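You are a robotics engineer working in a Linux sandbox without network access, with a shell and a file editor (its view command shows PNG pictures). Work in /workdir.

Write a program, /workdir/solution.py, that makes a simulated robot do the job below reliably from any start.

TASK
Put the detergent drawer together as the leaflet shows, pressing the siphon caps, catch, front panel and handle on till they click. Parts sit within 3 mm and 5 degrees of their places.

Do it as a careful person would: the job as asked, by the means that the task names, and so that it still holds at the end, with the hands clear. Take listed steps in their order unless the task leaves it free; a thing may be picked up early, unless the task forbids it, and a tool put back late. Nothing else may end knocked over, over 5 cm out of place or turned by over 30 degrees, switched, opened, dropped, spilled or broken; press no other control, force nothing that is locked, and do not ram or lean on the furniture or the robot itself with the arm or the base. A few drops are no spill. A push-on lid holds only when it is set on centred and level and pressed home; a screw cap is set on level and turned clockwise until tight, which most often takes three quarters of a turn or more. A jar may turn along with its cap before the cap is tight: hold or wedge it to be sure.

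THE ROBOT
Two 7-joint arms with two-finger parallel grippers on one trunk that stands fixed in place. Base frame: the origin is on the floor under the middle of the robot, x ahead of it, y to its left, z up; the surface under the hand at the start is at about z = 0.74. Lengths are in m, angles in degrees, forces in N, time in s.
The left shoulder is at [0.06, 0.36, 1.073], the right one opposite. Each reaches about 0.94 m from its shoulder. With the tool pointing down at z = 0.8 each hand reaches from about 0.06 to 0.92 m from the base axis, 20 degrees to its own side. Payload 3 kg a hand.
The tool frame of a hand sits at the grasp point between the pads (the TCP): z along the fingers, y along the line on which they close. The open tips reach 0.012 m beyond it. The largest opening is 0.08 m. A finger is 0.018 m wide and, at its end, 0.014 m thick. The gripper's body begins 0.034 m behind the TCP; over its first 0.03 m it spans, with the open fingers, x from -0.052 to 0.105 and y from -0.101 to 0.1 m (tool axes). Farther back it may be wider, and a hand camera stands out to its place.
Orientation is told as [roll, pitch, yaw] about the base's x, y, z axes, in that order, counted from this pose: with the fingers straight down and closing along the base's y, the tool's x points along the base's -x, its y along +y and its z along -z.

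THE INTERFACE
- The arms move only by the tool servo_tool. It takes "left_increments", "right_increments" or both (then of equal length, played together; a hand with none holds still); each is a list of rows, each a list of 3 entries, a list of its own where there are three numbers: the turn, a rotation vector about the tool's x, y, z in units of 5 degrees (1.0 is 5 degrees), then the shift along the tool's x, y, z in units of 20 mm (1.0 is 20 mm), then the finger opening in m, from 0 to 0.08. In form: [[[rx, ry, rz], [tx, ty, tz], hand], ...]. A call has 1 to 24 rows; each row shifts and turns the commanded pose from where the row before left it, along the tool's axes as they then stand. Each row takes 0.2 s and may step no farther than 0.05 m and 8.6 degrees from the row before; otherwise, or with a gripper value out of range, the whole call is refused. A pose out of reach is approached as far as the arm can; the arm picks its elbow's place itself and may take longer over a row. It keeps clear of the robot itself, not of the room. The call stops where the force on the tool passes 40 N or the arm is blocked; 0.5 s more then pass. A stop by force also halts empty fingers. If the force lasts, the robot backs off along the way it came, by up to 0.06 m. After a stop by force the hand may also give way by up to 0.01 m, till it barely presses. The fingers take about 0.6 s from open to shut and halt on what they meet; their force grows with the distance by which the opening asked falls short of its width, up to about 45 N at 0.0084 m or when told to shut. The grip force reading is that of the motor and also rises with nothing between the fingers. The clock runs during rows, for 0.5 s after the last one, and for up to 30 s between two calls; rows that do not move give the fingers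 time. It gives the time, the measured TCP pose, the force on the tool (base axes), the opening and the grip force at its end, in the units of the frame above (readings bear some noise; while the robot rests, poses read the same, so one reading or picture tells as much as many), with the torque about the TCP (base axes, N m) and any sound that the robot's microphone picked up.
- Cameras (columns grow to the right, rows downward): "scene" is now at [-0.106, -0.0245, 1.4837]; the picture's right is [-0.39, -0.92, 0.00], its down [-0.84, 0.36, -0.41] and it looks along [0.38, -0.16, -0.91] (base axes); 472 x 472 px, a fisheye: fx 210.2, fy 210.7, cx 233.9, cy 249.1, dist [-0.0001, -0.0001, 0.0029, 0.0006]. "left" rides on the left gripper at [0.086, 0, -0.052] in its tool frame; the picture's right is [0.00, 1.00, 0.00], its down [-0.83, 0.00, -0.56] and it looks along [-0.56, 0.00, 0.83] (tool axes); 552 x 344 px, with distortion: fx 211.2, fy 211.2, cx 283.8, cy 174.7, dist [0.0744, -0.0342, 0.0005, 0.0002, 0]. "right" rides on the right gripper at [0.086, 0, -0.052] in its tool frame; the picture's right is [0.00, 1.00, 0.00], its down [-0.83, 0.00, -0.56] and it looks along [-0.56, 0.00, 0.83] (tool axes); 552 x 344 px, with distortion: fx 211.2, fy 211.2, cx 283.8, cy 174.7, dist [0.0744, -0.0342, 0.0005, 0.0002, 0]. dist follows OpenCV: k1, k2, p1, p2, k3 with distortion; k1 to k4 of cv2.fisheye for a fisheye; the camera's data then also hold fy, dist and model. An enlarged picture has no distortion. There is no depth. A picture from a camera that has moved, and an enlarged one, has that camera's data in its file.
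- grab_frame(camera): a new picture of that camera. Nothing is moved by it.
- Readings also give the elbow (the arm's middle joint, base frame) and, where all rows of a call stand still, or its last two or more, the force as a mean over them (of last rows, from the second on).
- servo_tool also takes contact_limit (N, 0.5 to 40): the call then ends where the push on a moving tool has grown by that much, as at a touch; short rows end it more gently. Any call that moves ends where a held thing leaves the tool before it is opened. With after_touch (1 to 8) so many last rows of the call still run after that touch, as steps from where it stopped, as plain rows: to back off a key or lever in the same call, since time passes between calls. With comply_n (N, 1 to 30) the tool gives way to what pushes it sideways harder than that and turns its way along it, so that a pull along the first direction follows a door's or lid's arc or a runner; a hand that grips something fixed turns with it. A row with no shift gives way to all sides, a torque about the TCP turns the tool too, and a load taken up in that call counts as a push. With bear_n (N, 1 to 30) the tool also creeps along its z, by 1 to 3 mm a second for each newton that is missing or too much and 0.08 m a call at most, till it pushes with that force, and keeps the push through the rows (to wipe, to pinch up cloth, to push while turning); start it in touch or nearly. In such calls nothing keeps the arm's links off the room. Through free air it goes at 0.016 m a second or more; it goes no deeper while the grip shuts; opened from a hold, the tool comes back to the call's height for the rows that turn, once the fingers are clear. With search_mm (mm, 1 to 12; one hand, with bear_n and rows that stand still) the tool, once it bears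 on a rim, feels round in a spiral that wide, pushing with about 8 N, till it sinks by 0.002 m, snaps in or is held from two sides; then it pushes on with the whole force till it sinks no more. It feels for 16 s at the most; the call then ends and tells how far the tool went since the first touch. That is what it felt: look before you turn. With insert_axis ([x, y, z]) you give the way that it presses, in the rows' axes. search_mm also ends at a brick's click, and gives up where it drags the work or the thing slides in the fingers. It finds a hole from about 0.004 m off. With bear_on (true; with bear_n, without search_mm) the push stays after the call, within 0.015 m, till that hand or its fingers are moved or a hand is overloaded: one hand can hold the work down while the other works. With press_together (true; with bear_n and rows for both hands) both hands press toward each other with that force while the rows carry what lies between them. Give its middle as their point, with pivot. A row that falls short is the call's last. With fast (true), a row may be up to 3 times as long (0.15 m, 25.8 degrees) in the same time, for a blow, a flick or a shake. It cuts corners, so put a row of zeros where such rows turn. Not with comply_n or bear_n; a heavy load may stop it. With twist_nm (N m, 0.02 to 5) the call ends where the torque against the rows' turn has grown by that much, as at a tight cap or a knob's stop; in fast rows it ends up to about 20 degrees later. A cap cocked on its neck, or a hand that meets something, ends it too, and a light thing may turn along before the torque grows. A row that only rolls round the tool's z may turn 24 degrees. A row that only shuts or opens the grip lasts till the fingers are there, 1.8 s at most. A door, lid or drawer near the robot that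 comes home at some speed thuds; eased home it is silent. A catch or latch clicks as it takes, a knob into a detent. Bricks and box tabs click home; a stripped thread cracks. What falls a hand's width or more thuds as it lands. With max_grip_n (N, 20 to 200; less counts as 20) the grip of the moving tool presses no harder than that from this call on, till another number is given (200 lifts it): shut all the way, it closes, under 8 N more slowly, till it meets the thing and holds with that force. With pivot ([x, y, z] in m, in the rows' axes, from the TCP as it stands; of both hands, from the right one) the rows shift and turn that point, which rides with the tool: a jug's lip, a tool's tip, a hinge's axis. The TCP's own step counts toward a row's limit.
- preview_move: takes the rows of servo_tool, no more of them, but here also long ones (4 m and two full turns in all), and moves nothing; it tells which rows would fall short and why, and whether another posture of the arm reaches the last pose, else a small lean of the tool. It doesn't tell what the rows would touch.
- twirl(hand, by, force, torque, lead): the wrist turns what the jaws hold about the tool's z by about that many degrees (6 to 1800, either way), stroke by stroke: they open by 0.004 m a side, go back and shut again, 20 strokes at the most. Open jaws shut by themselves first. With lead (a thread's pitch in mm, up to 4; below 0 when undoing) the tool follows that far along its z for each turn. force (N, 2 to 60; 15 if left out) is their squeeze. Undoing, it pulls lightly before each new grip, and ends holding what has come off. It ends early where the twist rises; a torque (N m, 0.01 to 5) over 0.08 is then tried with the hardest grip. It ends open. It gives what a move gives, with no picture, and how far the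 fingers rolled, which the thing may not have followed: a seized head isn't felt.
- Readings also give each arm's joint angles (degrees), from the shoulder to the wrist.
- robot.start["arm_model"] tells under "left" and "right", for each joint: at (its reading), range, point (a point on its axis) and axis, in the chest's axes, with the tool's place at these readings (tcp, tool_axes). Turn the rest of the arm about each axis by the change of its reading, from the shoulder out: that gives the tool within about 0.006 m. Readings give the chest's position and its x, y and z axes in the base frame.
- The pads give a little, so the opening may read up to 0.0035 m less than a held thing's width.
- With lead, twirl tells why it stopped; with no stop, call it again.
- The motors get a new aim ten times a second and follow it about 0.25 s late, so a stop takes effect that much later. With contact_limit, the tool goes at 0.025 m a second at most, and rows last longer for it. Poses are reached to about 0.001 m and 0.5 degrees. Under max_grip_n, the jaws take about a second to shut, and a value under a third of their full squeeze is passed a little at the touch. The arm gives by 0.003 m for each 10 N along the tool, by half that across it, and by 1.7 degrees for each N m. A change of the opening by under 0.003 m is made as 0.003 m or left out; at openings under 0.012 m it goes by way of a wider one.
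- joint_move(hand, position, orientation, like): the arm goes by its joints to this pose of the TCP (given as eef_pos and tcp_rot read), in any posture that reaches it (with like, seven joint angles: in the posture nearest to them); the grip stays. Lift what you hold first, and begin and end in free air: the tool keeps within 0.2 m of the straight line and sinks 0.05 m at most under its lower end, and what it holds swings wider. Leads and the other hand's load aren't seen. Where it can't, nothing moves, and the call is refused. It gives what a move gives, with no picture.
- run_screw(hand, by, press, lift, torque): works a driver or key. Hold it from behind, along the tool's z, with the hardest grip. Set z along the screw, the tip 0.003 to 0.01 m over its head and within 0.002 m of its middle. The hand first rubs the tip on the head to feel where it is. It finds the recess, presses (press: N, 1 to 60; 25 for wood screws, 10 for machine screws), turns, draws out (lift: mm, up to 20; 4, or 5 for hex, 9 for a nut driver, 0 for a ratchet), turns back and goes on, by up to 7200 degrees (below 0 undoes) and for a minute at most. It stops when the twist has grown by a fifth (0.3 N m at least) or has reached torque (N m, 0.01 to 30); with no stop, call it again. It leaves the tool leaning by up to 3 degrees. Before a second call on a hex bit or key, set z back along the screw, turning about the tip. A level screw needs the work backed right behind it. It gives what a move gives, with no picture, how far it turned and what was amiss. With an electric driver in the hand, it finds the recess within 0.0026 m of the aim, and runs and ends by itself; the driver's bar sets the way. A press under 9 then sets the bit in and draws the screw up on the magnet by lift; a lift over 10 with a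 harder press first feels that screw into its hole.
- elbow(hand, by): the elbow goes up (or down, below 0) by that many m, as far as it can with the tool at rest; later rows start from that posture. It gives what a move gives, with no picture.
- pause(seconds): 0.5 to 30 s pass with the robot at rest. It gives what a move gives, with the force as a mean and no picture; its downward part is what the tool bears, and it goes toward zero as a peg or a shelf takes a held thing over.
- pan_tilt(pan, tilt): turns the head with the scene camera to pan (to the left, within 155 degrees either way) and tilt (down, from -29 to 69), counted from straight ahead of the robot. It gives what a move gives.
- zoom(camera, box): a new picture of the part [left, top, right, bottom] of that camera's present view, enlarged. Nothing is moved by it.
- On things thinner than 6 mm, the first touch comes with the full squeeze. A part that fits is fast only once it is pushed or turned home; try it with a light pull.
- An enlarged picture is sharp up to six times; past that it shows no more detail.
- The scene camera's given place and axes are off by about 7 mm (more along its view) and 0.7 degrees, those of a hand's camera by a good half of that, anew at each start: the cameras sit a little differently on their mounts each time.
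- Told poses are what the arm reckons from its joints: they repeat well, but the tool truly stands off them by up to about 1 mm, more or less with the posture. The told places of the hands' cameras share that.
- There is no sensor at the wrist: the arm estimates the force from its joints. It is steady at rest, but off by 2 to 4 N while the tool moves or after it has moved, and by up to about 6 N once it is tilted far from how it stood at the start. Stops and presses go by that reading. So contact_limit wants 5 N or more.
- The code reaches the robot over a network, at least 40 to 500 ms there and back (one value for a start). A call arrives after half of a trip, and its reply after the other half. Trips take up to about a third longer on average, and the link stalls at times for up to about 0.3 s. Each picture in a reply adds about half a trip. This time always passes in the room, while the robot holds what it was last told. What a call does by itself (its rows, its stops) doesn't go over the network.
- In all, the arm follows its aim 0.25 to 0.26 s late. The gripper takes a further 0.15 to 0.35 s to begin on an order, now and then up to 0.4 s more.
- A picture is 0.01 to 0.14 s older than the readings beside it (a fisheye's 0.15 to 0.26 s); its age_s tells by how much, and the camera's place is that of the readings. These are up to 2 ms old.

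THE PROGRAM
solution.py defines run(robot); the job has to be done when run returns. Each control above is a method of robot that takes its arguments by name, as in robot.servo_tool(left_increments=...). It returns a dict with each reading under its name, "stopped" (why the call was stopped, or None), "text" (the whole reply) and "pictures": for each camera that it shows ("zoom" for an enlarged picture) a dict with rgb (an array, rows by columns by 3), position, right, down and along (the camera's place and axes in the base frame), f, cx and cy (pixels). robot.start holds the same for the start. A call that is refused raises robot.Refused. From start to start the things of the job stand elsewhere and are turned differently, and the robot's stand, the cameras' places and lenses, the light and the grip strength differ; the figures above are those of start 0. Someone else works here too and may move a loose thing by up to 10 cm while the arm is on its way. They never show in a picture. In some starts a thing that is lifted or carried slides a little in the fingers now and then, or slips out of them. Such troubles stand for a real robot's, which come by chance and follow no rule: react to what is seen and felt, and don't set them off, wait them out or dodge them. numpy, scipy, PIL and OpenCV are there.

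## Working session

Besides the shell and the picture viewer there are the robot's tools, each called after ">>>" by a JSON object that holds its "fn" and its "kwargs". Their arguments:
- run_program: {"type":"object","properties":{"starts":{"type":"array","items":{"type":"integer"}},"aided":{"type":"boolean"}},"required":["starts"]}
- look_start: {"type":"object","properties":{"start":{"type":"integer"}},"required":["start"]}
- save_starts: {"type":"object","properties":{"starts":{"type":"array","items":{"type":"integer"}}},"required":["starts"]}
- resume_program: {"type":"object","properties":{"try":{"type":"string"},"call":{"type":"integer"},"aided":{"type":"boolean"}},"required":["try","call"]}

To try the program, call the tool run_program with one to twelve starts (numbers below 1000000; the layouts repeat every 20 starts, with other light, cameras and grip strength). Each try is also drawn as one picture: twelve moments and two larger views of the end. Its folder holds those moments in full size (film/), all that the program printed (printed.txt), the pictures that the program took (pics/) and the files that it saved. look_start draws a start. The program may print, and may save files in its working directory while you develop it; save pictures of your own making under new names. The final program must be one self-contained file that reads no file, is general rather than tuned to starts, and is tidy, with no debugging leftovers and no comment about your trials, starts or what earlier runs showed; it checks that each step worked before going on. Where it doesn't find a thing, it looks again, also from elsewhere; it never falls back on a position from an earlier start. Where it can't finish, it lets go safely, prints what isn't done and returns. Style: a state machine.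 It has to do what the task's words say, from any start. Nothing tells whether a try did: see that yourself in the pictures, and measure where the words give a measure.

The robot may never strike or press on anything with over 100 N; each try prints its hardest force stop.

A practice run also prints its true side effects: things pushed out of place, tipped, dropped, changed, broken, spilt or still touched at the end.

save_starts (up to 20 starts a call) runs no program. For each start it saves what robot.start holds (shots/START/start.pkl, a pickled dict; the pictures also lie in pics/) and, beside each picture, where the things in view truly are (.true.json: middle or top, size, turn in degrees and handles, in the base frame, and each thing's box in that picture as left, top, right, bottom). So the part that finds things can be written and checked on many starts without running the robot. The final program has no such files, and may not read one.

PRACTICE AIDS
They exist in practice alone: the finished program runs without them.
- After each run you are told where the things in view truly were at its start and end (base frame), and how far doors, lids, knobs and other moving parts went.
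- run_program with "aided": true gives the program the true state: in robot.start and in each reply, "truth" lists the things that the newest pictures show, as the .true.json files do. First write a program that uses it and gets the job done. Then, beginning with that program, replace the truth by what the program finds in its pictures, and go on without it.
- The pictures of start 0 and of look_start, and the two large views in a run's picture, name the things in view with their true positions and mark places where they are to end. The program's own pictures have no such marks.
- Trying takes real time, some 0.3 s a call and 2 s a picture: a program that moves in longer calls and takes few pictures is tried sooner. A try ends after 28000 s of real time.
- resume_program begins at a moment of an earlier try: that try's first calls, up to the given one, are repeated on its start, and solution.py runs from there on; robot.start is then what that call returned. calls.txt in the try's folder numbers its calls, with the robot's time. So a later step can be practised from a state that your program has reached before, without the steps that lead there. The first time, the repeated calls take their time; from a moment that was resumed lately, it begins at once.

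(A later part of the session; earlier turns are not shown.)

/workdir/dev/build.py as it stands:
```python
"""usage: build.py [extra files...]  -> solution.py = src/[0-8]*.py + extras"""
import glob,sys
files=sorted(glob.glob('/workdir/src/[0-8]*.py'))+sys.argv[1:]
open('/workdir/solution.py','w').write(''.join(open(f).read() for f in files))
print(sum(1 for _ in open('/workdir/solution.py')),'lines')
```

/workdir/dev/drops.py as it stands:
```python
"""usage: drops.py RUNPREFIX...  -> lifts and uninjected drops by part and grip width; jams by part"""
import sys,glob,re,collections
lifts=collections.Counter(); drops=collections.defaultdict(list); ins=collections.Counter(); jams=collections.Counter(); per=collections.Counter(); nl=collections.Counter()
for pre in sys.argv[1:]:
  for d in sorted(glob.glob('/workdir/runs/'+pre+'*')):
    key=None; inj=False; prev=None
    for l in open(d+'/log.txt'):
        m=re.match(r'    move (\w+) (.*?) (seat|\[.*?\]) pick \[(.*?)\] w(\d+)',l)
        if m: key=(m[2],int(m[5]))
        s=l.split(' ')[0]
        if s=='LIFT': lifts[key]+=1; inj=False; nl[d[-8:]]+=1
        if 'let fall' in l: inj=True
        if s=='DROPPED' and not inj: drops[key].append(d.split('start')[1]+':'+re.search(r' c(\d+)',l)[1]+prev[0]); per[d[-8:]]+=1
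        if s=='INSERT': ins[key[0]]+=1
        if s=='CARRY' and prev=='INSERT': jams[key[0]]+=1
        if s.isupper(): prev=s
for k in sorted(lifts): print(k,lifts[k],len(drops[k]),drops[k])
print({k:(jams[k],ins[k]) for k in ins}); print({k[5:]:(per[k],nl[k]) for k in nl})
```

>>> {"fn": "run_program", "kwargs": {"starts": [160,161,163,165,166,168], "aided": true}}

```text
start 160: the program ran to its end; ended at 448 s after 189 calls; force stops 0; side effects: none; picture: runs/035_start160/film.png
truly, at the start (base frame, m): drawer shell middle [0.64, -0.074, 0.765], turned -86.0 degrees; long divider middle [0.522, 0.232, 0.781], turned 14.0 degrees; short divider middle [0.483, 0.162, 0.781], turned -76.0 degrees; liquid flap middle [0.454, 0.273, 0.781], turned -76.0 degrees; softener insert middle [0.727, -0.229, 0.77], turned -70.0 degrees; siphon cap middle [0.471, -0.191, 0.749], turned 49.0 degrees; siphon cap middle [0.521, -0.213, 0.756], turned -60.0 degrees; stop catch middle [0.429, -0.325, 0.755], turned -90.0 degrees; front panel middle [0.578, 0.246, 0.788], turned -76.0 degrees; pull handle middle [0.78, -0.409, 0.754], turned -4.0 degrees; slotted holder middle [0.522, 0.232, 0.757], turned -76.0 degrees
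truly, at the end (base frame, m): drawer shell middle [0.642, -0.071, 0.765], turned -86.0 degrees; long divider middle [0.522, 0.232, 0.781], turned 14.0 degrees; short divider middle [0.483, 0.162, 0.781], turned -76.0 degrees; liquid flap middle [0.454, 0.273, 0.781], turned -76.0 degrees; softener insert middle [0.594, -0.12, 0.774], turned 94.0 degrees; siphon cap middle [0.471, -0.191, 0.749], turned 49.0 degrees; siphon cap middle [0.521, -0.213, 0.756], turned -60.0 degrees; stop catch middle [0.429, -0.325, 0.755], turned -90.0 degrees; front panel middle [0.578, 0.246, 0.788], turned -76.0 degrees; pull handle middle [0.78, -0.409, 0.754], turned -4.0 degrees; slotted holder middle [0.522, 0.232, 0.757], turned -76.0 degrees
The drawer is put together.

start 161: the program ran to its end; ended at 383 s after 166 calls; force stops 0; side effects: none; picture: runs/035_start161/film.png
truly, at the start (base frame, m): drawer shell middle [0.546, -0.047, 0.765], turned -92.0 degrees; long divider middle [0.578, 0.221, 0.781], turned -15.0 degrees; short divider middle [0.51, 0.18, 0.781], turned -105.0 degrees; liquid flap middle [0.541, 0.291, 0.781], turned -105.0 degrees; softener insert middle [0.587, -0.227, 0.77], turned -108.0 degrees; siphon cap middle [0.542, -0.309, 0.756], turned -77.0 degrees; siphon cap middle [0.477, -0.235, 0.756], turned -81.0 degrees; stop catch middle [0.499, -0.39, 0.755], turned -56.0 degrees; front panel middle [0.635, 0.205, 0.788], turned -105.0 degrees; pull handle middle [0.593, -0.348, 0.754], turned -85.0 degrees; slotted holder middle [0.578, 0.221, 0.757], turned -105.0 degrees
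truly, at the end (base frame, m): drawer shell middle [0.547, -0.044, 0.765], turned -93.0 degrees; long divider middle [0.578, 0.221, 0.781], turned -15.0 degrees; short divider middle [0.51, 0.18, 0.781], turned -105.0 degrees; liquid flap middle [0.541, 0.291, 0.781], turned -105.0 degrees; softener insert middle [0.494, -0.086, 0.774], turned -93.0 degrees; siphon cap middle [0.542, -0.309, 0.756], turned -77.0 degrees; siphon cap middle [0.461, -0.436, 0.749], turned -63.0 degrees; stop catch middle [0.499, -0.39, 0.755], turned -56.0 degrees; front panel middle [0.635, 0.205, 0.788], turned -105.0 degrees; pull handle middle [0.593, -0.348, 0.754], turned -85.0 degrees; slotted holder middle [0.578, 0.221, 0.757], turned -105.0 degrees
solution.py:2585: UserWarning: Gimbal lock detected. Setting third angle to zero since it is not possible to uniquely determine all angles.
  return _plan3(self)
The drawer is put together.

start 163: the program ran to its end; ended at 468 s after 183 calls; force stops 0; side effects: none; picture: runs/035_start163/film.png
truly, at the start (base frame, m): drawer shell middle [0.645, -0.08, 0.765], turned -90.0 degrees; long divider middle [0.612, 0.187, 0.781], turned 24.0 degrees; short divider middle [0.584, 0.112, 0.781], turned -66.0 degrees; liquid flap middle [0.538, 0.218, 0.781], turned -66.0 degrees; softener insert middle [0.721, -0.288, 0.77], turned -2.0 degrees; siphon cap middle [0.575, -0.205, 0.749], turned 160.0 degrees; siphon cap middle [0.557, -0.276, 0.749], turned 36.0 degrees; stop catch middle [0.596, -0.371, 0.755], turned -112.0 degrees; front panel middle [0.665, 0.21, 0.788], turned -66.0 degrees; pull handle middle [0.626, -0.286, 0.754], turned 68.0 degrees; slotted holder middle [0.612, 0.187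, 0.757], turned -66.0 degrees; leaflet middle [0.898, -0.04, 0.873], turned -88.0 degrees
truly, at the end (base frame, m): drawer shell middle [0.646, -0.08, 0.765], turned -90.0 degrees; long divider middle [0.612, 0.187, 0.781], turned 24.0 degrees; short divider middle [0.584, 0.112, 0.781], turned -66.0 degrees; liquid flap middle [0.538, 0.218, 0.781], turned -66.0 degrees; softener insert middle [0.595, -0.125, 0.774], turned 90.0 degrees; siphon cap middle [0.575, -0.205, 0.749], turned 160.0 degrees; siphon cap middle [0.557, -0.276, 0.749], turned 36.0 degrees; stop catch middle [0.596, -0.371, 0.755], turned -112.0 degrees; front panel middle [0.665, 0.21, 0.788], turned -66.0 degrees; pull handle middle [0.626, -0.286, 0.754], turned 68.0 degrees
The drawer is put together.

start 165: the program ran to its end; ended at 392 s after 161 calls; force stops 0; side effects: none; picture: runs/035_start165/film.png
truly, at the start (base frame, m): drawer shell middle [0.528, -0.147, 0.765], turned -123.0 degrees; long divider middle [0.549, 0.149, 0.781], turned -19.0 degrees; short divider middle [0.478, 0.112, 0.781], turned -109.0 degrees; liquid flap middle [0.516, 0.221, 0.781], turned -109.0 degrees; softener insert middle [0.612, -0.352, 0.77], turned -172.0 degrees; siphon cap middle [0.498, -0.354, 0.749], turned -168.0 degrees; siphon cap middle [0.492, -0.426, 0.756], turned -83.0 degrees; stop catch middle [0.404, -0.347, 0.748], turned -75.0 degrees; front panel middle [0.605, 0.13, 0.788], turned -109.0 degrees; pull handle middle [0.62, -0.512, 0.754], turned -29.0 degrees; slotted holder middle [0.549, 0.149, 0.757], turned -109.0 degrees
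truly, at the end (base frame, m): drawer shell middle [0.528, -0.146, 0.765], turned -122.0 degrees; long divider middle [0.549, 0.149, 0.781], turned -19.0 degrees; short divider middle [0.478, 0.112, 0.781], turned -109.0 degrees; liquid flap middle [0.516, 0.221, 0.781], turned -109.0 degrees; softener insert middle [0.461, -0.157, 0.774], turned -122.0 degrees; siphon cap middle [0.498, -0.354, 0.749], turned -168.0 degrees; siphon cap middle [0.492, -0.426, 0.756], turned -83.0 degrees; stop catch middle [0.404, -0.347, 0.748], turned -75.0 degrees; front panel middle [0.605, 0.13, 0.788], turned -109.0 degrees; pull handle middle [0.62, -0.512, 0.754], turned -29.0 degrees
solution.py:2585: UserWarning: Gimbal lock detected. Setting third angle to zero since it is not possible to uniquely determine all angles.
  return _plan3(self)
The drawer is put together.

start 166: the program ran to its end; ended at 297 s after 128 calls; force stops 0; side effects: none; picture: runs/035_start166/film.png
truly, at the start (base frame, m): drawer shell middle [0.607, -0.134, 0.765], turned -94.0 degrees; long divider middle [0.658, 0.186, 0.781], turned 5.0 degrees; short divider middle [0.608, 0.124, 0.781], turned -85.0 degrees; liquid flap middle [0.598, 0.238, 0.781], turned -85.0 degrees; softener insert middle [0.614, -0.321, 0.77], turned -158.0 degrees; siphon cap middle [0.53, -0.277, 0.749], turned 69.0 degrees; siphon cap middle [0.523, -0.432, 0.756], turned -55.0 degrees; stop catch middle [0.583, -0.45, 0.748], turned 157.0 degrees; front panel middle [0.716, 0.191, 0.788], turned -85.0 degrees; pull handle middle [0.69, -0.488, 0.754], turned -115.0 degrees; slotted holder middle [0.658, 0.186, 0.757], turned -85.0 degrees; leaflet middle [0.933, -0.077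, 0.873], turned -105.0 degrees
truly, at the end (base frame, m): drawer shell middle [0.606, -0.134, 0.765], turned -94.0 degrees; long divider middle [0.658, 0.186, 0.781], turned 5.0 degrees; short divider middle [0.608, 0.124, 0.781], turned -85.0 degrees; liquid flap middle [0.598, 0.238, 0.781], turned -85.0 degrees; softener insert middle [0.552, -0.174, 0.774], turned 86.0 degrees; siphon cap middle [0.529, -0.276, 0.749], turned 135.0 degrees; siphon cap middle [0.523, -0.432, 0.756], turned -55.0 degrees; stop catch middle [0.583, -0.45, 0.748], turned 157.0 degrees; front panel middle [0.716, 0.191, 0.788], turned -85.0 degrees; pull handle middle [0.69, -0.488, 0.754], turned -115.0 degrees
The drawer is put together.

start 168: the program ran to its end; ended at 293 s after 127 calls; force stops 0; side effects: none; picture: runs/035_start168/film.png
truly, at the start (base frame, m): drawer shell middle [0.683, -0.242, 0.765], turned -9.0 degrees; long divider middle [0.617, 0.163, 0.781], turned -16.0 degrees; short divider middle [0.549, 0.123, 0.781], turned -106.0 degrees; liquid flap middle [0.58, 0.234, 0.781], turned -106.0 degrees; softener insert middle [0.509, -0.084, 0.77], turned 16.0 degrees; siphon cap middle [0.543, -0.237, 0.749], turned -166.0 degrees; siphon cap middle [0.492, -0.248, 0.756], turned -117.0 degrees; stop catch middle [0.465, -0.408, 0.748], turned -13.0 degrees; front panel middle [0.674, 0.147, 0.788], turned -106.0 degrees; pull handle middle [0.631, -0.45, 0.754], turned 98.0 degrees; slotted holder middle [0.617, 0.163, 0.757], turned -106.0 degrees
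truly, at the end (base frame, m): drawer shell middle [0.684, -0.242, 0.765], turned -9.0 degrees; long divider middle [0.617, 0.163, 0.781], turned -16.0 degrees; short divider middle [0.549, 0.123, 0.781], turned -106.0 degrees; liquid flap middle [0.58, 0.234, 0.781], turned -106.0 degrees; softener insert middle [0.721, -0.299, 0.774], turned -9.0 degrees; siphon cap middle [0.543, -0.237, 0.749], turned -166.0 degrees; siphon cap middle [0.492, -0.248, 0.756], turned -117.0 degrees; stop catch middle [0.465, -0.408, 0.748], turned -13.0 degrees; front panel middle [0.674, 0.147, 0.788], turned -106.0 degrees; pull handle middle [0.631, -0.45, 0.754], turned 98.0 degrees
The drawer is put together.
```

```bash
cd /workdir && python3 dev/summ.py 035 | cut -c1-900; cat dev/summ.py | head -40
```

```text
035_start160 END t448 calls 189 views 46 cpu 82 real 458 
    | long c0: SURVEY(c0)  | insert c22:p<R>aglc[let fall 5/10] DROPPED(c31)  SEARCH(c32) [askew]p<R>aglcHlc[thud][let fall 9/14] DROPPED(c67)  SEARCH(c68) [in shell]p<R>aglcHlc[thud][let fall 8/14] DROPPED(c110)  SEARCH(c111) [J][not found] SURVEY(c126) p<R>a SEARCH(c136) [level]p<R>aglcHlcAcAIPok | None c186:p FIN(c186) 
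035_start161 END t382 calls 166 views 35 cpu 61 real 399 
    | long c0: SURVEY(c0)  | insert c19:p<R>ap<R>aglc[let fall 18/28] DROPPED(c34)  SEARCH(c35) [level]p<R>aglcHlc[thud][let fall 19/26] DROPPED(c71)  SEARCH(c72) [in shell]p<L>aglcHlc[thud][let fall 9/29] DROPPED(c115)  SEARCH(c116) [in shell]p<R>aglcHlcAIPok | None c163:p FIN(c163) 
035_start163 END t468 calls 183 views 43 cpu 80 real 462 
    | long c0: SURVEY(c0)  | insert c23:p<R>aglc[thud][let fall 3/18] DROPPED(c31)  SEARCH(c32) [level]p<R>aglcHlc[J][thud][let fall 3/26] DROPPED(c72)  SEARCH(c73) [not found] SURVEY(c86) p<R>a SEARCH(c97) [level]p<R>aglcHlc[thud][let fall 10/19] DROPPED(c130)  SEARCH(c131) [in shell]p<R>aglcHlcAIPok | None c180:p FIN(c180) 
035_start165 END t391 calls 161 views 32 cpu 60 real 391 
    | long c0: SURVEY(c0)  | insert c23:p<R>aglc[let fall 21/24] DROPPED(c33)  SEARCH(c34) [in shell]p<L>aglcH[J]lc[thud][let fall 9/14] DROPPED(c76)  SEARCH(c77) [in shell]p<R>aglcH[J]lc[let fall 12/13] DROPPED(c120)  SEARCH(c121) [in shell]Rok | None c159:p FIN(c159) 
035_start166 END t297 calls 128 views 30 cpu 58 real 299 
    | long c0: SURVEY(c0)  | insert c23:p<R>aglc[thud][let fall 4/22] DROPPED(c32)  SEARCH(c33) [level]p<R>aglc[thud][let fall 6/22] DROPPED(c53)  SEARCH(c54) [level]p<R>aglc[let fall 9/19] DROPPED(c75)  SEARCH(c76) [level]p<R>aglcHlcAIPok | None c125:p FIN(c125) 
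035_start168 END t293 calls 127 views 30 cpu 60 real 296 
    | long c0: SURVEY(c0)  | insert c21:p<R>aglc[thud][let fall 4/13] DROPPED(c29)  SEARCH(c30) [level]p<R>aglc[thud][let fall 3/13] DROPPED(c48)  SEARCH(c49) [level]p<R>aglc[let fall 7/13] DROPPED(c68)  SEARCH(c69) [level]p<L>aglcHlcAIPok | None c123:p FIN(c123) 
"""usage: summ.py RUNPREFIX  -> one compact block per run"""
import sys,glob,re
AB=dict(SURVEY='SURVEY',PLAN='p',APPROACH='a',GRASP='g',SLIDE='SLIDE',LIFT='l',CARRY='c',SET_DOWN='D',HAND_OVER='H',ALIGN='A',INSERT='I',PRESS='P',LET_GO='o',PUSH='U',CHECK='k',DROPPED='DROPPED',FINISH='FIN',GIVE_UP='GIVEUP',PUT_DOWN='PUTDOWN')
for d in sorted(glob.glob('/workdir/runs/'+sys.argv[1]+'*')):
    L=open(d+'/log.txt').read().split('\n'); out=[]; cur=None; notes=[]
    for l in L:
        m=re.match(r'([A-Z_]+) (.*?) c(\d+) t(\d+) v(\d+)',l)
        if m:
            if m[2]!=cur: cur=m[2]; out.append(' | %s c%s:'%(cur.split()[0],m[3]))
            a=AB.get(m[1],m[1]); out.append(a if len(a)==1 else ' %s(c%s) '%(a,m[3]))
        elif l.startswith('    move'): out.append('<%s>'%l.split()[1][0].upper())
        elif 'heard: snap' in l: out.append('*')
        elif 'heard' in l: out.append('[%s]'%l.split('heard:')[1].strip())
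        elif 'FELL' in l: out.append('[short]')
        elif 'joint' in l: out.append('[J]')
        elif l.startswith('    !'): out.append('[%s]'%l[5:].strip())
        elif l.startswith('END') or 'Error' in l: notes.append(l)
    s=''.join(out); s=re.sub(r'p<(.)>aglcAI(P\*?ok|oU\*)',r'\1ok',s); s=s.replace('aglcD','D')
    print(d.split('/')[-1],*notes,'\n  ',s[:2500])
```

```bash
cd /workdir; python3 dev/build.py dev/log.py; ls runs/035_start160 | grep -v "^[sv][0-9]"; cat runs/035_start160/printed.txt | head; head -5 runs/035_start160/calls.txt
```

```text
2542 lines
calls.txt
film
film.png
log.txt
pics
printed.txt
solution.py
table.pkl
The drawer is put together.
1 2.2 s servo_tool
2 4.5 s servo_tool
3 4.7 s grab_frame
4 4.9 s grab_frame
5 8.5 s servo_tool
```

>>> {"fn": "run_program", "kwargs": {"starts": [220,221,222,223,224,225,226,227,232,233,237,238]}}

```text
start 220: the program ran to its end; ended at 537 s after 243 calls; force stops 0; side effects: none; picture: runs/036_start220/film.png
truly, at the start (base frame, m): drawer shell middle [0.64, -0.074, 0.765], turned -86.0 degrees; long divider middle [0.522, 0.232, 0.781], turned 14.0 degrees; short divider middle [0.483, 0.162, 0.781], turned -76.0 degrees; liquid flap middle [0.454, 0.273, 0.781], turned -76.0 degrees; softener insert middle [0.727, -0.229, 0.77], turned -70.0 degrees; siphon cap middle [0.471, -0.191, 0.749], turned 49.0 degrees; siphon cap middle [0.521, -0.213, 0.756], turned -60.0 degrees; stop catch middle [0.429, -0.325, 0.755], turned -90.0 degrees; front panel middle [0.578, 0.246, 0.788], turned -76.0 degrees; pull handle middle [0.78, -0.409, 0.754], turned -4.0 degrees; slotted holder middle [0.522, 0.232, 0.757], turned -76.0 degrees; leaflet middle [0.92, -0.075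, 0.873], turned -95.0 degrees
truly, at the end (base frame, m): drawer shell middle [0.645, -0.071, 0.765], turned -86.0 degrees; long divider middle [0.649, -0.083, 0.775], turned 94.0 degrees; short divider middle [0.651, -0.116, 0.775], turned -86.0 degrees; liquid flap middle [0.646, -0.038, 0.775], turned -86.0 degrees; softener insert middle [0.598, -0.119, 0.774], turned -86.0 degrees; siphon cap middle [0.721, -0.111, 0.764], turned -58.0 degrees; stop catch middle [0.754, -0.028, 0.79], turned -86.0 degrees; front panel middle [0.531, -0.079, 0.78], turned -86.0 degrees; pull handle middle [0.52, -0.08, 0.804], turned -86.0 degrees; slotted holder middle [0.521, 0.231, 0.757], turned -76.0 degrees
The drawer is put together.

start 221: the program ran to its end; ended at 496 s after 233 calls; force stops 0; side effects: none; picture: runs/036_start221/film.png
truly, at the start (base frame, m): drawer shell middle [0.546, -0.047, 0.765], turned -92.0 degrees; long divider middle [0.578, 0.221, 0.781], turned -15.0 degrees; short divider middle [0.51, 0.18, 0.781], turned -105.0 degrees; liquid flap middle [0.54, 0.291, 0.781], turned -105.0 degrees; softener insert middle [0.587, -0.227, 0.77], turned -108.0 degrees; siphon cap middle [0.542, -0.309, 0.756], turned -77.0 degrees; siphon cap middle [0.477, -0.235, 0.756], turned -81.0 degrees; stop catch middle [0.5, -0.39, 0.755], turned -56.0 degrees; front panel middle [0.635, 0.205, 0.788], turned -105.0 degrees; pull handle middle [0.593, -0.348, 0.754], turned -85.0 degrees; slotted holder middle [0.578, 0.221, 0.757], turned -105.0 degrees; leaflet middle [0.869, -0.066, 0.873], turned -89.0 degrees
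truly, at the end (base frame, m): drawer shell middle [0.55, -0.047, 0.765], turned -91.0 degrees; long divider middle [0.554, -0.058, 0.775], turned 89.0 degrees; short divider middle [0.553, -0.092, 0.775], turned -92.0 degrees; liquid flap middle [0.554, -0.014, 0.775], turned -91.0 degrees; softener insert middle [0.498, -0.091, 0.774], turned 89.0 degrees; siphon cap middle [0.622, -0.094, 0.764], turned -166.0 degrees; stop catch middle [0.662, -0.014, 0.79], turned -91.0 degrees; front panel middle [0.436, -0.044, 0.78], turned -91.0 degrees; pull handle middle [0.424, -0.044, 0.804], turned -91.0 degrees; slotted holder middle [0.578, 0.221, 0.757], turned -106.0 degrees
The drawer is put together.

start 222: the program ran to its end; ended at 603 s after 292 calls; force stops 0; side effects: none; picture: runs/036_start222/film.png
truly, at the start (base frame, m): drawer shell middle [0.622, 0.011, 0.765], turned 82.0 degrees; long divider middle [0.666, 0.309, 0.781], turned -16.0 degrees; short divider middle [0.597, 0.269, 0.781], turned -106.0 degrees; liquid flap middle [0.629, 0.379, 0.781], turned -106.0 degrees; softener insert middle [0.47, 0.193, 0.77], turned 139.0 degrees; siphon cap middle [0.61, -0.146, 0.749], turned -52.0 degrees; stop catch middle [0.565, -0.268, 0.748], turned -4.0 degrees; front panel middle [0.722, 0.292, 0.788], turned -106.0 degrees; pull handle middle [0.671, -0.28, 0.754], turned -62.0 degrees; slotted holder middle [0.666, 0.309, 0.757], turned -106.0 degrees; leaflet middle [0.931, -0.028, 0.873], turned -92.0 degrees
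truly, at the end (base frame, m): drawer shell middle [0.627, 0.012, 0.765], turned 83.0 degrees; long divider middle [0.625, 0.024, 0.775], turned 83.0 degrees; short divider middle [0.629, 0.057, 0.775], turned -97.0 degrees; liquid flap middle [0.619, -0.021, 0.775], turned -97.0 degrees; softener insert middle [0.683, 0.05, 0.774], turned -97.0 degrees; siphon cap middle [0.559, 0.066, 0.764], turned -103.0 degrees; stop catch middle [0.511, -0.008, 0.79], turned 83.0 degrees; front panel middle [0.74, -0.002, 0.78], turned 83.0 degrees; pull handle middle [0.751, -0.004, 0.804], turned 83.0 degrees; slotted holder middle [0.667, 0.308, 0.757], turned -107.0 degrees
The drawer is put together.

start 223: the program ran to its end; ended at 701 s after 293 calls; force stops 0; side effects: none; picture: runs/036_start223/film.png
truly, at the start (base frame, m): drawer shell middle [0.645, -0.08, 0.765], turned -90.0 degrees; long divider middle [0.612, 0.187, 0.781], turned 24.0 degrees; short divider middle [0.584, 0.112, 0.781], turned -66.0 degrees; liquid flap middle [0.538, 0.218, 0.781], turned -66.0 degrees; softener insert middle [0.721, -0.288, 0.77], turned -2.0 degrees; siphon cap middle [0.575, -0.205, 0.749], turned 160.0 degrees; siphon cap middle [0.557, -0.276, 0.749], turned 36.0 degrees; stop catch middle [0.596, -0.371, 0.755], turned -112.0 degrees; front panel middle [0.665, 0.21, 0.788], turned -66.0 degrees; pull handle middle [0.626, -0.286, 0.754], turned 68.0 degrees; slotted holder middle [0.612, 0.187, 0.757], turned -66.0 degrees; leaflet middle [0.898, -0.04, 0.873], turned -88.0 degrees
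truly, at the end (base frame, m): drawer shell middle [0.611, -0.099, 0.765], turned -89.0 degrees; long divider middle [0.615, -0.111, 0.775], turned 91.0 degrees; short divider middle [0.616, -0.144, 0.775], turned -89.0 degrees; liquid flap middle [0.615, -0.066, 0.775], turned -89.0 degrees; softener insert middle [0.561, -0.146, 0.774], turned -89.0 degrees; siphon cap middle [0.685, -0.143, 0.764], turned 59.0 degrees; stop catch middle [0.723, -0.063, 0.79], turned -89.0 degrees; front panel middle [0.497, -0.101, 0.78], turned -89.0 degrees; pull handle middle [0.486, -0.101, 0.804], turned -89.0 degrees
The drawer is put together.

start 224: the program ran to its end; ended at 453 s after 237 calls; force stops 0; side effects: none; picture: runs/036_start224/film.png
truly, at the start (base frame, m): drawer shell middle [0.617, -0.076, 0.765], turned 180.0 degrees; long divider middle [0.718, 0.196, 0.781], turned -17.0 degrees; short divider middle [0.648, 0.157, 0.781], turned -107.0 degrees; liquid flap middle [0.682, 0.267, 0.781], turned -107.0 degrees; softener insert middle [0.792, -0.286, 0.77], turned 58.0 degrees; siphon cap middle [0.646, -0.283, 0.749], turned 55.0 degrees; siphon cap middle [0.703, -0.27, 0.756], turned -95.0 degrees; stop catch middle [0.625, -0.41, 0.755], turned -87.0 degrees; front panel middle [0.774, 0.179, 0.788], turned -107.0 degrees; pull handle middle [0.663, -0.467, 0.754], turned -1.0 degrees; slotted holder middle [0.718, 0.196, 0.757], turned -107.0 degrees
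truly, at the end (base frame, m): drawer shell middle [0.619, -0.077, 0.765], turned 180.0 degrees; long divider middle [0.607, -0.081, 0.775], turned 0.0 degrees; short divider middle [0.575, -0.081, 0.775], turned 0.0 degrees; liquid flap middle [0.652, -0.081, 0.775], turned 0.0 degrees; softener insert middle [0.574, -0.026, 0.774], turned 0.0 degrees; siphon cap middle [0.573, -0.151, 0.764], turned -120.0 degrees; siphon cap middle [0.574, -0.027, 0.764], turned -39.0 degrees; stop catch middle [0.654, -0.189, 0.79], turned -180.0 degrees; front panel middle [0.619, 0.037, 0.78], turned -180.0 degrees; pull handle middle [0.619, 0.048, 0.804], turned 180.0 degrees
The drawer is put together.

start 225: the program ran to its end; ended at 554 s after 281 calls; force stops 0; side effects: none; picture: runs/036_start225/film.png
truly, at the start (base frame, m): drawer shell middle [0.528, -0.147, 0.765], turned -123.0 degrees; long divider middle [0.549, 0.149, 0.781], turned -19.0 degrees; short divider middle [0.478, 0.112, 0.781], turned -109.0 degrees; liquid flap middle [0.516, 0.221, 0.781], turned -109.0 degrees; softener insert middle [0.612, -0.352, 0.77], turned -172.0 degrees; siphon cap middle [0.498, -0.354, 0.749], turned -168.0 degrees; siphon cap middle [0.492, -0.426, 0.756], turned -83.0 degrees; stop catch middle [0.404, -0.347, 0.748], turned -75.0 degrees; front panel middle [0.605, 0.13, 0.788], turned -109.0 degrees; pull handle middle [0.62, -0.512, 0.754], turned -29.0 degrees; slotted holder middle [0.549, 0.149, 0.757], turned -109.0 degrees
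truly, at the end (base frame, m): drawer shell middle [0.53, -0.147, 0.765], turned -122.0 degrees; long divider middle [0.527, -0.158, 0.775], turned -122.0 degrees; short divider middle [0.509, -0.187, 0.775], turned -122.0 degrees; liquid flap middle [0.552, -0.121, 0.775], turned -122.0 degrees; softener insert middle [0.463, -0.157, 0.774], turned 58.0 degrees; siphon cap middle [0.569, -0.224, 0.764], turned 173.0 degrees; stop catch middle [0.644, -0.177, 0.79], turned 58.0 degrees; front panel middle [0.434, -0.086, 0.78], turned -122.0 degrees; pull handle middle [0.424, -0.08, 0.804], turned -122.0 degrees
The drawer is put together.

start 226: the program ran to its end; ended at 579 s after 276 calls; force stops 0; side effects: none; picture: runs/036_start226/film.png
truly, at the start (base frame, m): drawer shell middle [0.607, -0.133, 0.765], turned -94.0 degrees; long divider middle [0.658, 0.186, 0.781], turned 5.0 degrees; short divider middle [0.608, 0.124, 0.781], turned -85.0 degrees; liquid flap middle [0.598, 0.238, 0.781], turned -85.0 degrees; softener insert middle [0.614, -0.32, 0.77], turned -158.0 degrees; siphon cap middle [0.53, -0.277, 0.749], turned 69.0 degrees; siphon cap middle [0.523, -0.431, 0.756], turned -55.0 degrees; stop catch middle [0.583, -0.45, 0.748], turned 157.0 degrees; front panel middle [0.716, 0.191, 0.788], turned -85.0 degrees; pull handle middle [0.69, -0.488, 0.754], turned -115.0 degrees; slotted holder middle [0.658, 0.186, 0.757], turned -85.0 degrees
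truly, at the end (base frame, m): drawer shell middle [0.608, -0.134, 0.765], turned -94.0 degrees; long divider middle [0.611, -0.146, 0.775], turned 86.0 degrees; short divider middle [0.609, -0.179, 0.775], turned -95.0 degrees; liquid flap middle [0.615, -0.101, 0.775], turned -94.0 degrees; softener insert middle [0.554, -0.175, 0.774], turned 86.0 degrees; siphon cap middle [0.678, -0.185, 0.764], turned -93.0 degrees; stop catch middle [0.723, -0.108, 0.79], turned 86.0 degrees; front panel middle [0.495, -0.125, 0.78], turned -94.0 degrees; pull handle middle [0.483, -0.124, 0.804], turned -94.0 degrees
The drawer is put together.

start 227: the program ran to its end; ended at 555 s after 278 calls; force stops 0; side effects: none; picture: runs/036_start227/film.png
truly, at the start (base frame, m): drawer shell middle [0.661, -0.039, 0.765], turned 7.0 degrees; long divider middle [0.691, 0.302, 0.781], turned -6.0 degrees; short divider middle [0.63, 0.251, 0.781], turned -96.0 degrees; liquid flap middle [0.642, 0.365, 0.781], turned -96.0 degrees; softener insert middle [0.844, -0.339, 0.77], turned 5.0 degrees; siphon cap middle [0.487, -0.037, 0.749], turned -85.0 degrees; siphon cap middle [0.538, -0.241, 0.756], turned -92.0 degrees; stop catch middle [0.552, -0.304, 0.755], turned -79.0 degrees; front panel middle [0.749, 0.296, 0.788], turned -96.0 degrees; pull handle middle [0.729, -0.273, 0.754], turned -111.0 degrees; slotted holder middle [0.691, 0.302, 0.757], turned -96.0 degrees
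truly, at the end (base frame, m): drawer shell middle [0.603, 0.025, 0.765], turned 7.0 degrees; long divider middle [0.615, 0.03, 0.775], turned 7.0 degrees; short divider middle [0.648, 0.034, 0.775], turned 7.0 degrees; liquid flap middle [0.57, 0.024, 0.775], turned 7.0 degrees; softener insert middle [0.654, -0.02, 0.774], turned 7.0 degrees; siphon cap middle [0.639, 0.104, 0.764], turned 59.0 degrees; stop catch middle [0.554, 0.132, 0.79], turned -173.0 degrees; front panel middle [0.617, -0.088, 0.78], turned 7.0 degrees; pull handle middle [0.618, -0.099, 0.804], turned 7.0 degrees
The drawer is put together.

start 232: the program ran to its end; ended at 618 s after 296 calls; force stops 0; side effects: none; picture: runs/036_start232/film.png
truly, at the start (base frame, m): drawer shell middle [0.567, -0.011, 0.765], turned 106.0 degrees; long divider middle [0.651, 0.261, 0.781], turned 15.0 degrees; short divider middle [0.612, 0.192, 0.781], turned -75.0 degrees; liquid flap middle [0.583, 0.303, 0.781], turned -75.0 degrees; softener insert middle [0.652, -0.202, 0.77], turned 43.0 degrees; siphon cap middle [0.423, -0.172, 0.749], turned 149.0 degrees; siphon cap middle [0.553, -0.237, 0.749], turned -130.0 degrees; stop catch middle [0.444, -0.226, 0.755], turned -56.0 degrees; front panel middle [0.707, 0.276, 0.788], turned -75.0 degrees; pull handle middle [0.757, -0.379, 0.754], turned -114.0 degrees; slotted holder middle [0.651, 0.261, 0.757], turned -75.0 degrees; leaflet middle [0.912, -0.128, 0.873], turned -91.0 degrees
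truly, at the end (base frame, m): drawer shell middle [0.568, -0.012, 0.765], turned 106.0 degrees; long divider middle [0.562, -0.002, 0.775], turned 106.0 degrees; short divider middle [0.553, 0.03, 0.775], turned -74.0 degrees; liquid flap middle [0.575, -0.045, 0.775], turned -74.0 degrees; softener insert middle [0.605, 0.046, 0.774], turned -74.0 degrees; siphon cap middle [0.485, 0.011, 0.764], turned 33.0 degrees; stop catch middle [0.471, -0.077, 0.79], turned -73.0 degrees; front panel middle [0.678, 0.02, 0.78], turned 107.0 degrees; pull handle middle [0.689, 0.024, 0.804], turned 107.0 degrees; slotted holder middle [0.65, 0.261, 0.757], turned -75.0 degrees
The drawer is put together.

start 233: the program ran to its end; ended at 875 s after 398 calls; force stops 0; side effects: none; picture: runs/036_start233/film.png
truly, at the start (base frame, m): drawer shell middle [0.551, -0.048, 0.765], turned -171.0 degrees; long divider middle [0.463, 0.226, 0.781], turned 0.0 degrees; short divider middle [0.408, 0.169, 0.781], turned -90.0 degrees; liquid flap middle [0.409, 0.284, 0.781], turned -90.0 degrees; softener insert middle [0.373, -0.064, 0.77], turned 177.0 degrees; siphon cap middle [0.575, -0.211, 0.756], turned -114.0 degrees; siphon cap middle [0.533, -0.331, 0.756], turned -66.0 degrees; stop catch middle [0.4, -0.32, 0.748], turned 28.0 degrees; front panel middle [0.522, 0.226, 0.788], turned -90.0 degrees; pull handle middle [0.602, -0.32, 0.754], turned -73.0 degrees; slotted holder middle [0.463, 0.226, 0.757], turned -90.0 degrees
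truly, at the end (base frame, m): drawer shell middle [0.553, -0.051, 0.765], turned -171.0 degrees; long divider middle [0.542, -0.057, 0.775], turned 9.0 degrees; short divider middle [0.509, -0.061, 0.775], turned -171.0 degrees; liquid flap middle [0.586, -0.05, 0.775], turned 9.0 degrees; softener insert middle [0.5, -0.008, 0.774], turned -171.0 degrees; siphon cap middle [0.519, -0.131, 0.764], turned -41.0 degrees; siphon cap middle [0.5, -0.008, 0.764], turned -153.0 degrees; stop catch middle [0.605, -0.156, 0.79], turned 9.0 degrees; front panel middle [0.535, 0.062, 0.78], turned -171.0 degrees; pull handle middle [0.534, 0.073, 0.804], turned -171.0 degrees; slotted holder middle [0.462, 0.23, 0.757], turned -90.0 degrees
The drawer is put together.

start 237: the program ran to its end; ended at 551 s after 254 calls; force stops 0; side effects: none; picture: runs/036_start237/film.png
truly, at the start (base frame, m): drawer shell middle [0.66, -0.031, 0.765], turned 4.0 degrees; long divider middle [0.641, 0.281, 0.781], turned -3.0 degrees; short divider middle [0.582, 0.227, 0.781], turned -93.0 degrees; liquid flap middle [0.589, 0.342, 0.781], turned -93.0 degrees; softener insert middle [0.86, 0.019, 0.77], turned -172.0 degrees; siphon cap middle [0.651, -0.179, 0.756], turned -94.0 degrees; siphon cap middle [0.506, -0.227, 0.756], turned -90.0 degrees; stop catch middle [0.661, -0.235, 0.755], turned -98.0 degrees; front panel middle [0.699, 0.278, 0.788], turned -93.0 degrees; pull handle middle [0.754, -0.261, 0.754], turned 177.0 degrees; slotted holder middle [0.641, 0.281, 0.757], turned -93.0 degrees
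truly, at the end (base frame, m): drawer shell middle [0.604, 0.032, 0.765], turned 4.0 degrees; long divider middle [0.615, 0.036, 0.775], turned -176.0 degrees; short divider middle [0.649, 0.039, 0.775], turned 4.0 degrees; liquid flap middle [0.57, 0.033, 0.775], turned 4.0 degrees; softener insert middle [0.652, -0.015, 0.774], turned 4.0 degrees; siphon cap middle [0.643, 0.109, 0.764], turned 156.0 degrees; stop catch middle [0.56, 0.141, 0.79], turned -175.0 degrees; front panel middle [0.612, -0.081, 0.78], turned 4.0 degrees; pull handle middle [0.613, -0.092, 0.804], turned 4.0 degrees; slotted holder middle [0.638, 0.281, 0.757], turned -93.0 degrees
The drawer is put together.

start 238: the program ran to its end; ended at 752 s after 337 calls; force stops 0; side effects: none; picture: runs/036_start238/film.png
truly, at the start (base frame, m): drawer shell middle [0.733, 0.023, 0.765], turned -88.0 degrees; long divider middle [0.735, 0.272, 0.781], turned 23.0 degrees; short divider middle [0.707, 0.197, 0.781], turned -67.0 degrees; liquid flap middle [0.661, 0.303, 0.781], turned -67.0 degrees; softener insert middle [0.863, -0.122, 0.77], turned 78.0 degrees; siphon cap middle [0.757, -0.101, 0.749], turned 53.0 degrees; siphon cap middle [0.575, -0.213, 0.756], turned -98.0 degrees; stop catch middle [0.746, -0.175, 0.755], turned -56.0 degrees; front panel middle [0.788, 0.295, 0.788], turned -67.0 degrees; pull handle middle [0.902, -0.293, 0.754], turned -133.0 degrees; slotted holder middle [0.735, 0.272, 0.757], turned -67.0 degrees
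truly, at the end (base frame, m): drawer shell middle [0.673, 0.026, 0.765], turned -87.0 degrees; long divider middle [0.677, 0.014, 0.775], turned 93.0 degrees; short divider middle [0.679, -0.02, 0.775], turned -87.0 degrees; liquid flap middle [0.675, 0.058, 0.775], turned -87.0 degrees; softener insert middle [0.624, -0.022, 0.774], turned -87.0 degrees; siphon cap middle [0.749, -0.016, 0.764], turned -28.0 degrees; stop catch middle [0.783, 0.066, 0.79], turned 93.0 degrees; front panel middle [0.559, 0.02, 0.78], turned -87.0 degrees; pull handle middle [0.548, 0.02, 0.804], turned -87.0 degrees
The drawer is put together.
```

```bash
cd /workdir; python3 dev/summ.py 036 | cut -c1-1300; python3 dev/drops.py 036 | tail -15
```

```text
036_start220 END t537 calls 243 views 57 cpu 41 real 581 
    | long c0: SURVEY(c0) Lok | flap c49:Lok | short c67:Lok | cap c86:p<L>DRokRok | insert c148:Rok | catch c167:Rok | panel c188:Lok | handle c221:Rok | None c241:p FIN(c241) 
036_start221 END t496 calls 233 views 54 cpu 28 real 560 
    | long c0: SURVEY(c0) p<L>aglcAcAIPok | flap c46:Lok | short c68:Lok | cap c90:RokRok | insert c136:Rok | catch c156:Rok | panel c175:Lok | handle c209:Rok | None c230:p FIN(c230) 
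036_start222 END t603 calls 292 views 63 cpu 33 real 625 
    | long c0: SURVEY(c0) Lok | flap c41:Lok | short c61:Lok | cap c80:p<R>Dp<R>DRokRok | insert c158:Lok | catch c179:p<R>ap<R>Dp<R>aglcAIcAIP*ok | panel c234:Lok | handle c269:Rok | None c290:p FIN(c290) 
036_start223 END t701 calls 293 views 61 cpu 34 real 702 
    | long c0: SURVEY(c0) Lok | flap c42:Lok | short c64:Rok | cap c86:p<R>Dp<R>DRokp<R>Dp<R>DRok | insert c188:Rok | catch c209:p<R>ag SLIDE(c215) Rok | panel c239:Lok | handle c270:Rok | None c291:p FIN(c291) 
036_start224 END t453 calls 237 views 53 cpu 28 real 511 
    | long c0: SURVEY(c0) Lok | flap c43:Lok | short c62:Lok | cap c80:p<R>DRokRok | insert c138:Rok | catch c157:Rok | panel c178:Lok | handle c210:Rok | None c234:p FIN(c234) 
036_start225 END t554 calls 281 views 61 cpu 33 real 597 
    | long c0: SURVEY(c0) Rok | flap c41:Lok | short c62:Rok | cap c84:p<R>Dp<R>DRokRok | insert c152:Rok | catch c172:p<L>ap<L>DRok | panel c223:Lok | handle c256:p<R>aRok | None c279:p FIN(c279) 
036_start226 END t579 calls 276 views 59 cpu 34 real 612 
    | long c0: SURVEY(c0) Lok | flap c42:Lok | short c62:Rok | cap c82:p<R>Dp<R>aglc[J]Dp<L>DRokRok | insert c170:Rok | catch c189:p<R>DRok | panel c222:Lok | handle c254:Rok | None c274:p FIN(c274) 
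036_start227 END t555 calls 278 views 59 cpu 42 real 616 
    | long c0: SURVEY(c0) Lok | flap c39:Lok | short c59:Lok | cap c78:p<R>ag SLIDE(c85) p<L>Dp<L>DLokRok | insert c169:p<R>ag[missed w0.0]p<R>aRok | catch c201:Rok | panel c222:Lok | handle c255:Rok | None c275:p FIN(c275) 
036_start232 END t618 calls 296 views 59 cpu 35 real 643 
    | long c0: SURVEY(c0) Lok | flap c41:Lok | short c62:Lok | cap c81:p<R>Dp<L>DLokp<L>Dp<L>DLok | insert c188:Rok | catch c212:Rok | panel c236:Lok | handle c271:Rok | None c293:p FIN(c293) 
036_start233 END t875 calls 398 views 84 cpu 96 real 864 
    | long c0: SURVEY(c0) Lok | flap c41:p<R>aglc[thud] DROPPED(c54)  SEARCH(c55) [askew]p<R>aglcA PUTDOWN(c82)  SEARCH(c87) [askew]p<R>agl DROPPED(c113)  SEARCH(c114) [askew]p<R>Dp<R>aglc DROPPED(c149)  SEARCH(c150) [level]p<R> DRAG(c160)  SEARCH(c164) [level]p<R>aglcHlcAIok | short c211:Rok | cap c234:RokRok | insert c283:Lok | catch c303:p<R>DRok | panel c343:Lok | handle c373:Rok | None c395:p FIN(c395) 
036_start237 END t551 calls 254 views 56 cpu 29 real 592 
    | long c0: SURVEY(c0) Lok | flap c39:Lok | short c59:Lok | cap c80:RokRok | insert c127:p<R>ag SLIDE(c133) p<L>DLok | catch c173:Rok | panel c194:Lok | handle c228:Rok | None c251:p FIN(c251) 
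036_start238 END t752 calls 337 views 71 cpu 56 real 735 
    | long c0: SURVEY(c0) Lok | flap c37:Lok | short c56:Lok | cap c78:p<L>a[J]g SLIDE(c87) p<R>DRokp<R>aglc DROPPED(c139)  SEARCH(c140) [level]p<L>DRok | insert c193:Rok | catch c216:p<R>DLok | panel c254:Lok | handle c281:p<R>aglc DROPPED(c290)  SEARCH(c291) [level]p<R>DRok | None c334:p FIN(c334) 
('cap', 21) 40 1 ['238:139C']
('cap', 33) 2 0 []
('catch', 16) 13 0 []
('catch', 28) 4 0 []
('flap', 3) 13 2 ['233:54C', '233:113L']
('flap', 45) 3 1 ['233:149C']
('flap', 62) 1 0 []
('handle', 29) 14 1 ['238:290C']
('insert', 4) 13 0 []
('insert', 64) 1 0 []
('long divider', 3) 12 0 []
('panel', 7) 12 0 []
('short divider', 3) 13 0 []
{'long divider': (0, 12), 'flap': (0, 12), 'short divider': (0, 12), 'cap': (0, 24), 'insert': (0, 12), 'catch': (1, 13), 'panel': (0, 12), 'handle': (0, 12)}
{'220': (0, 10), '221': (0, 9), '222': (0, 12), '223': (0, 13), '224': (0, 10), '225': (0, 12), '226': (0, 13), '227': (0, 11), '232': (0, 13), '233': (3, 16), '237': (0, 10), '238': (2, 15)}
```

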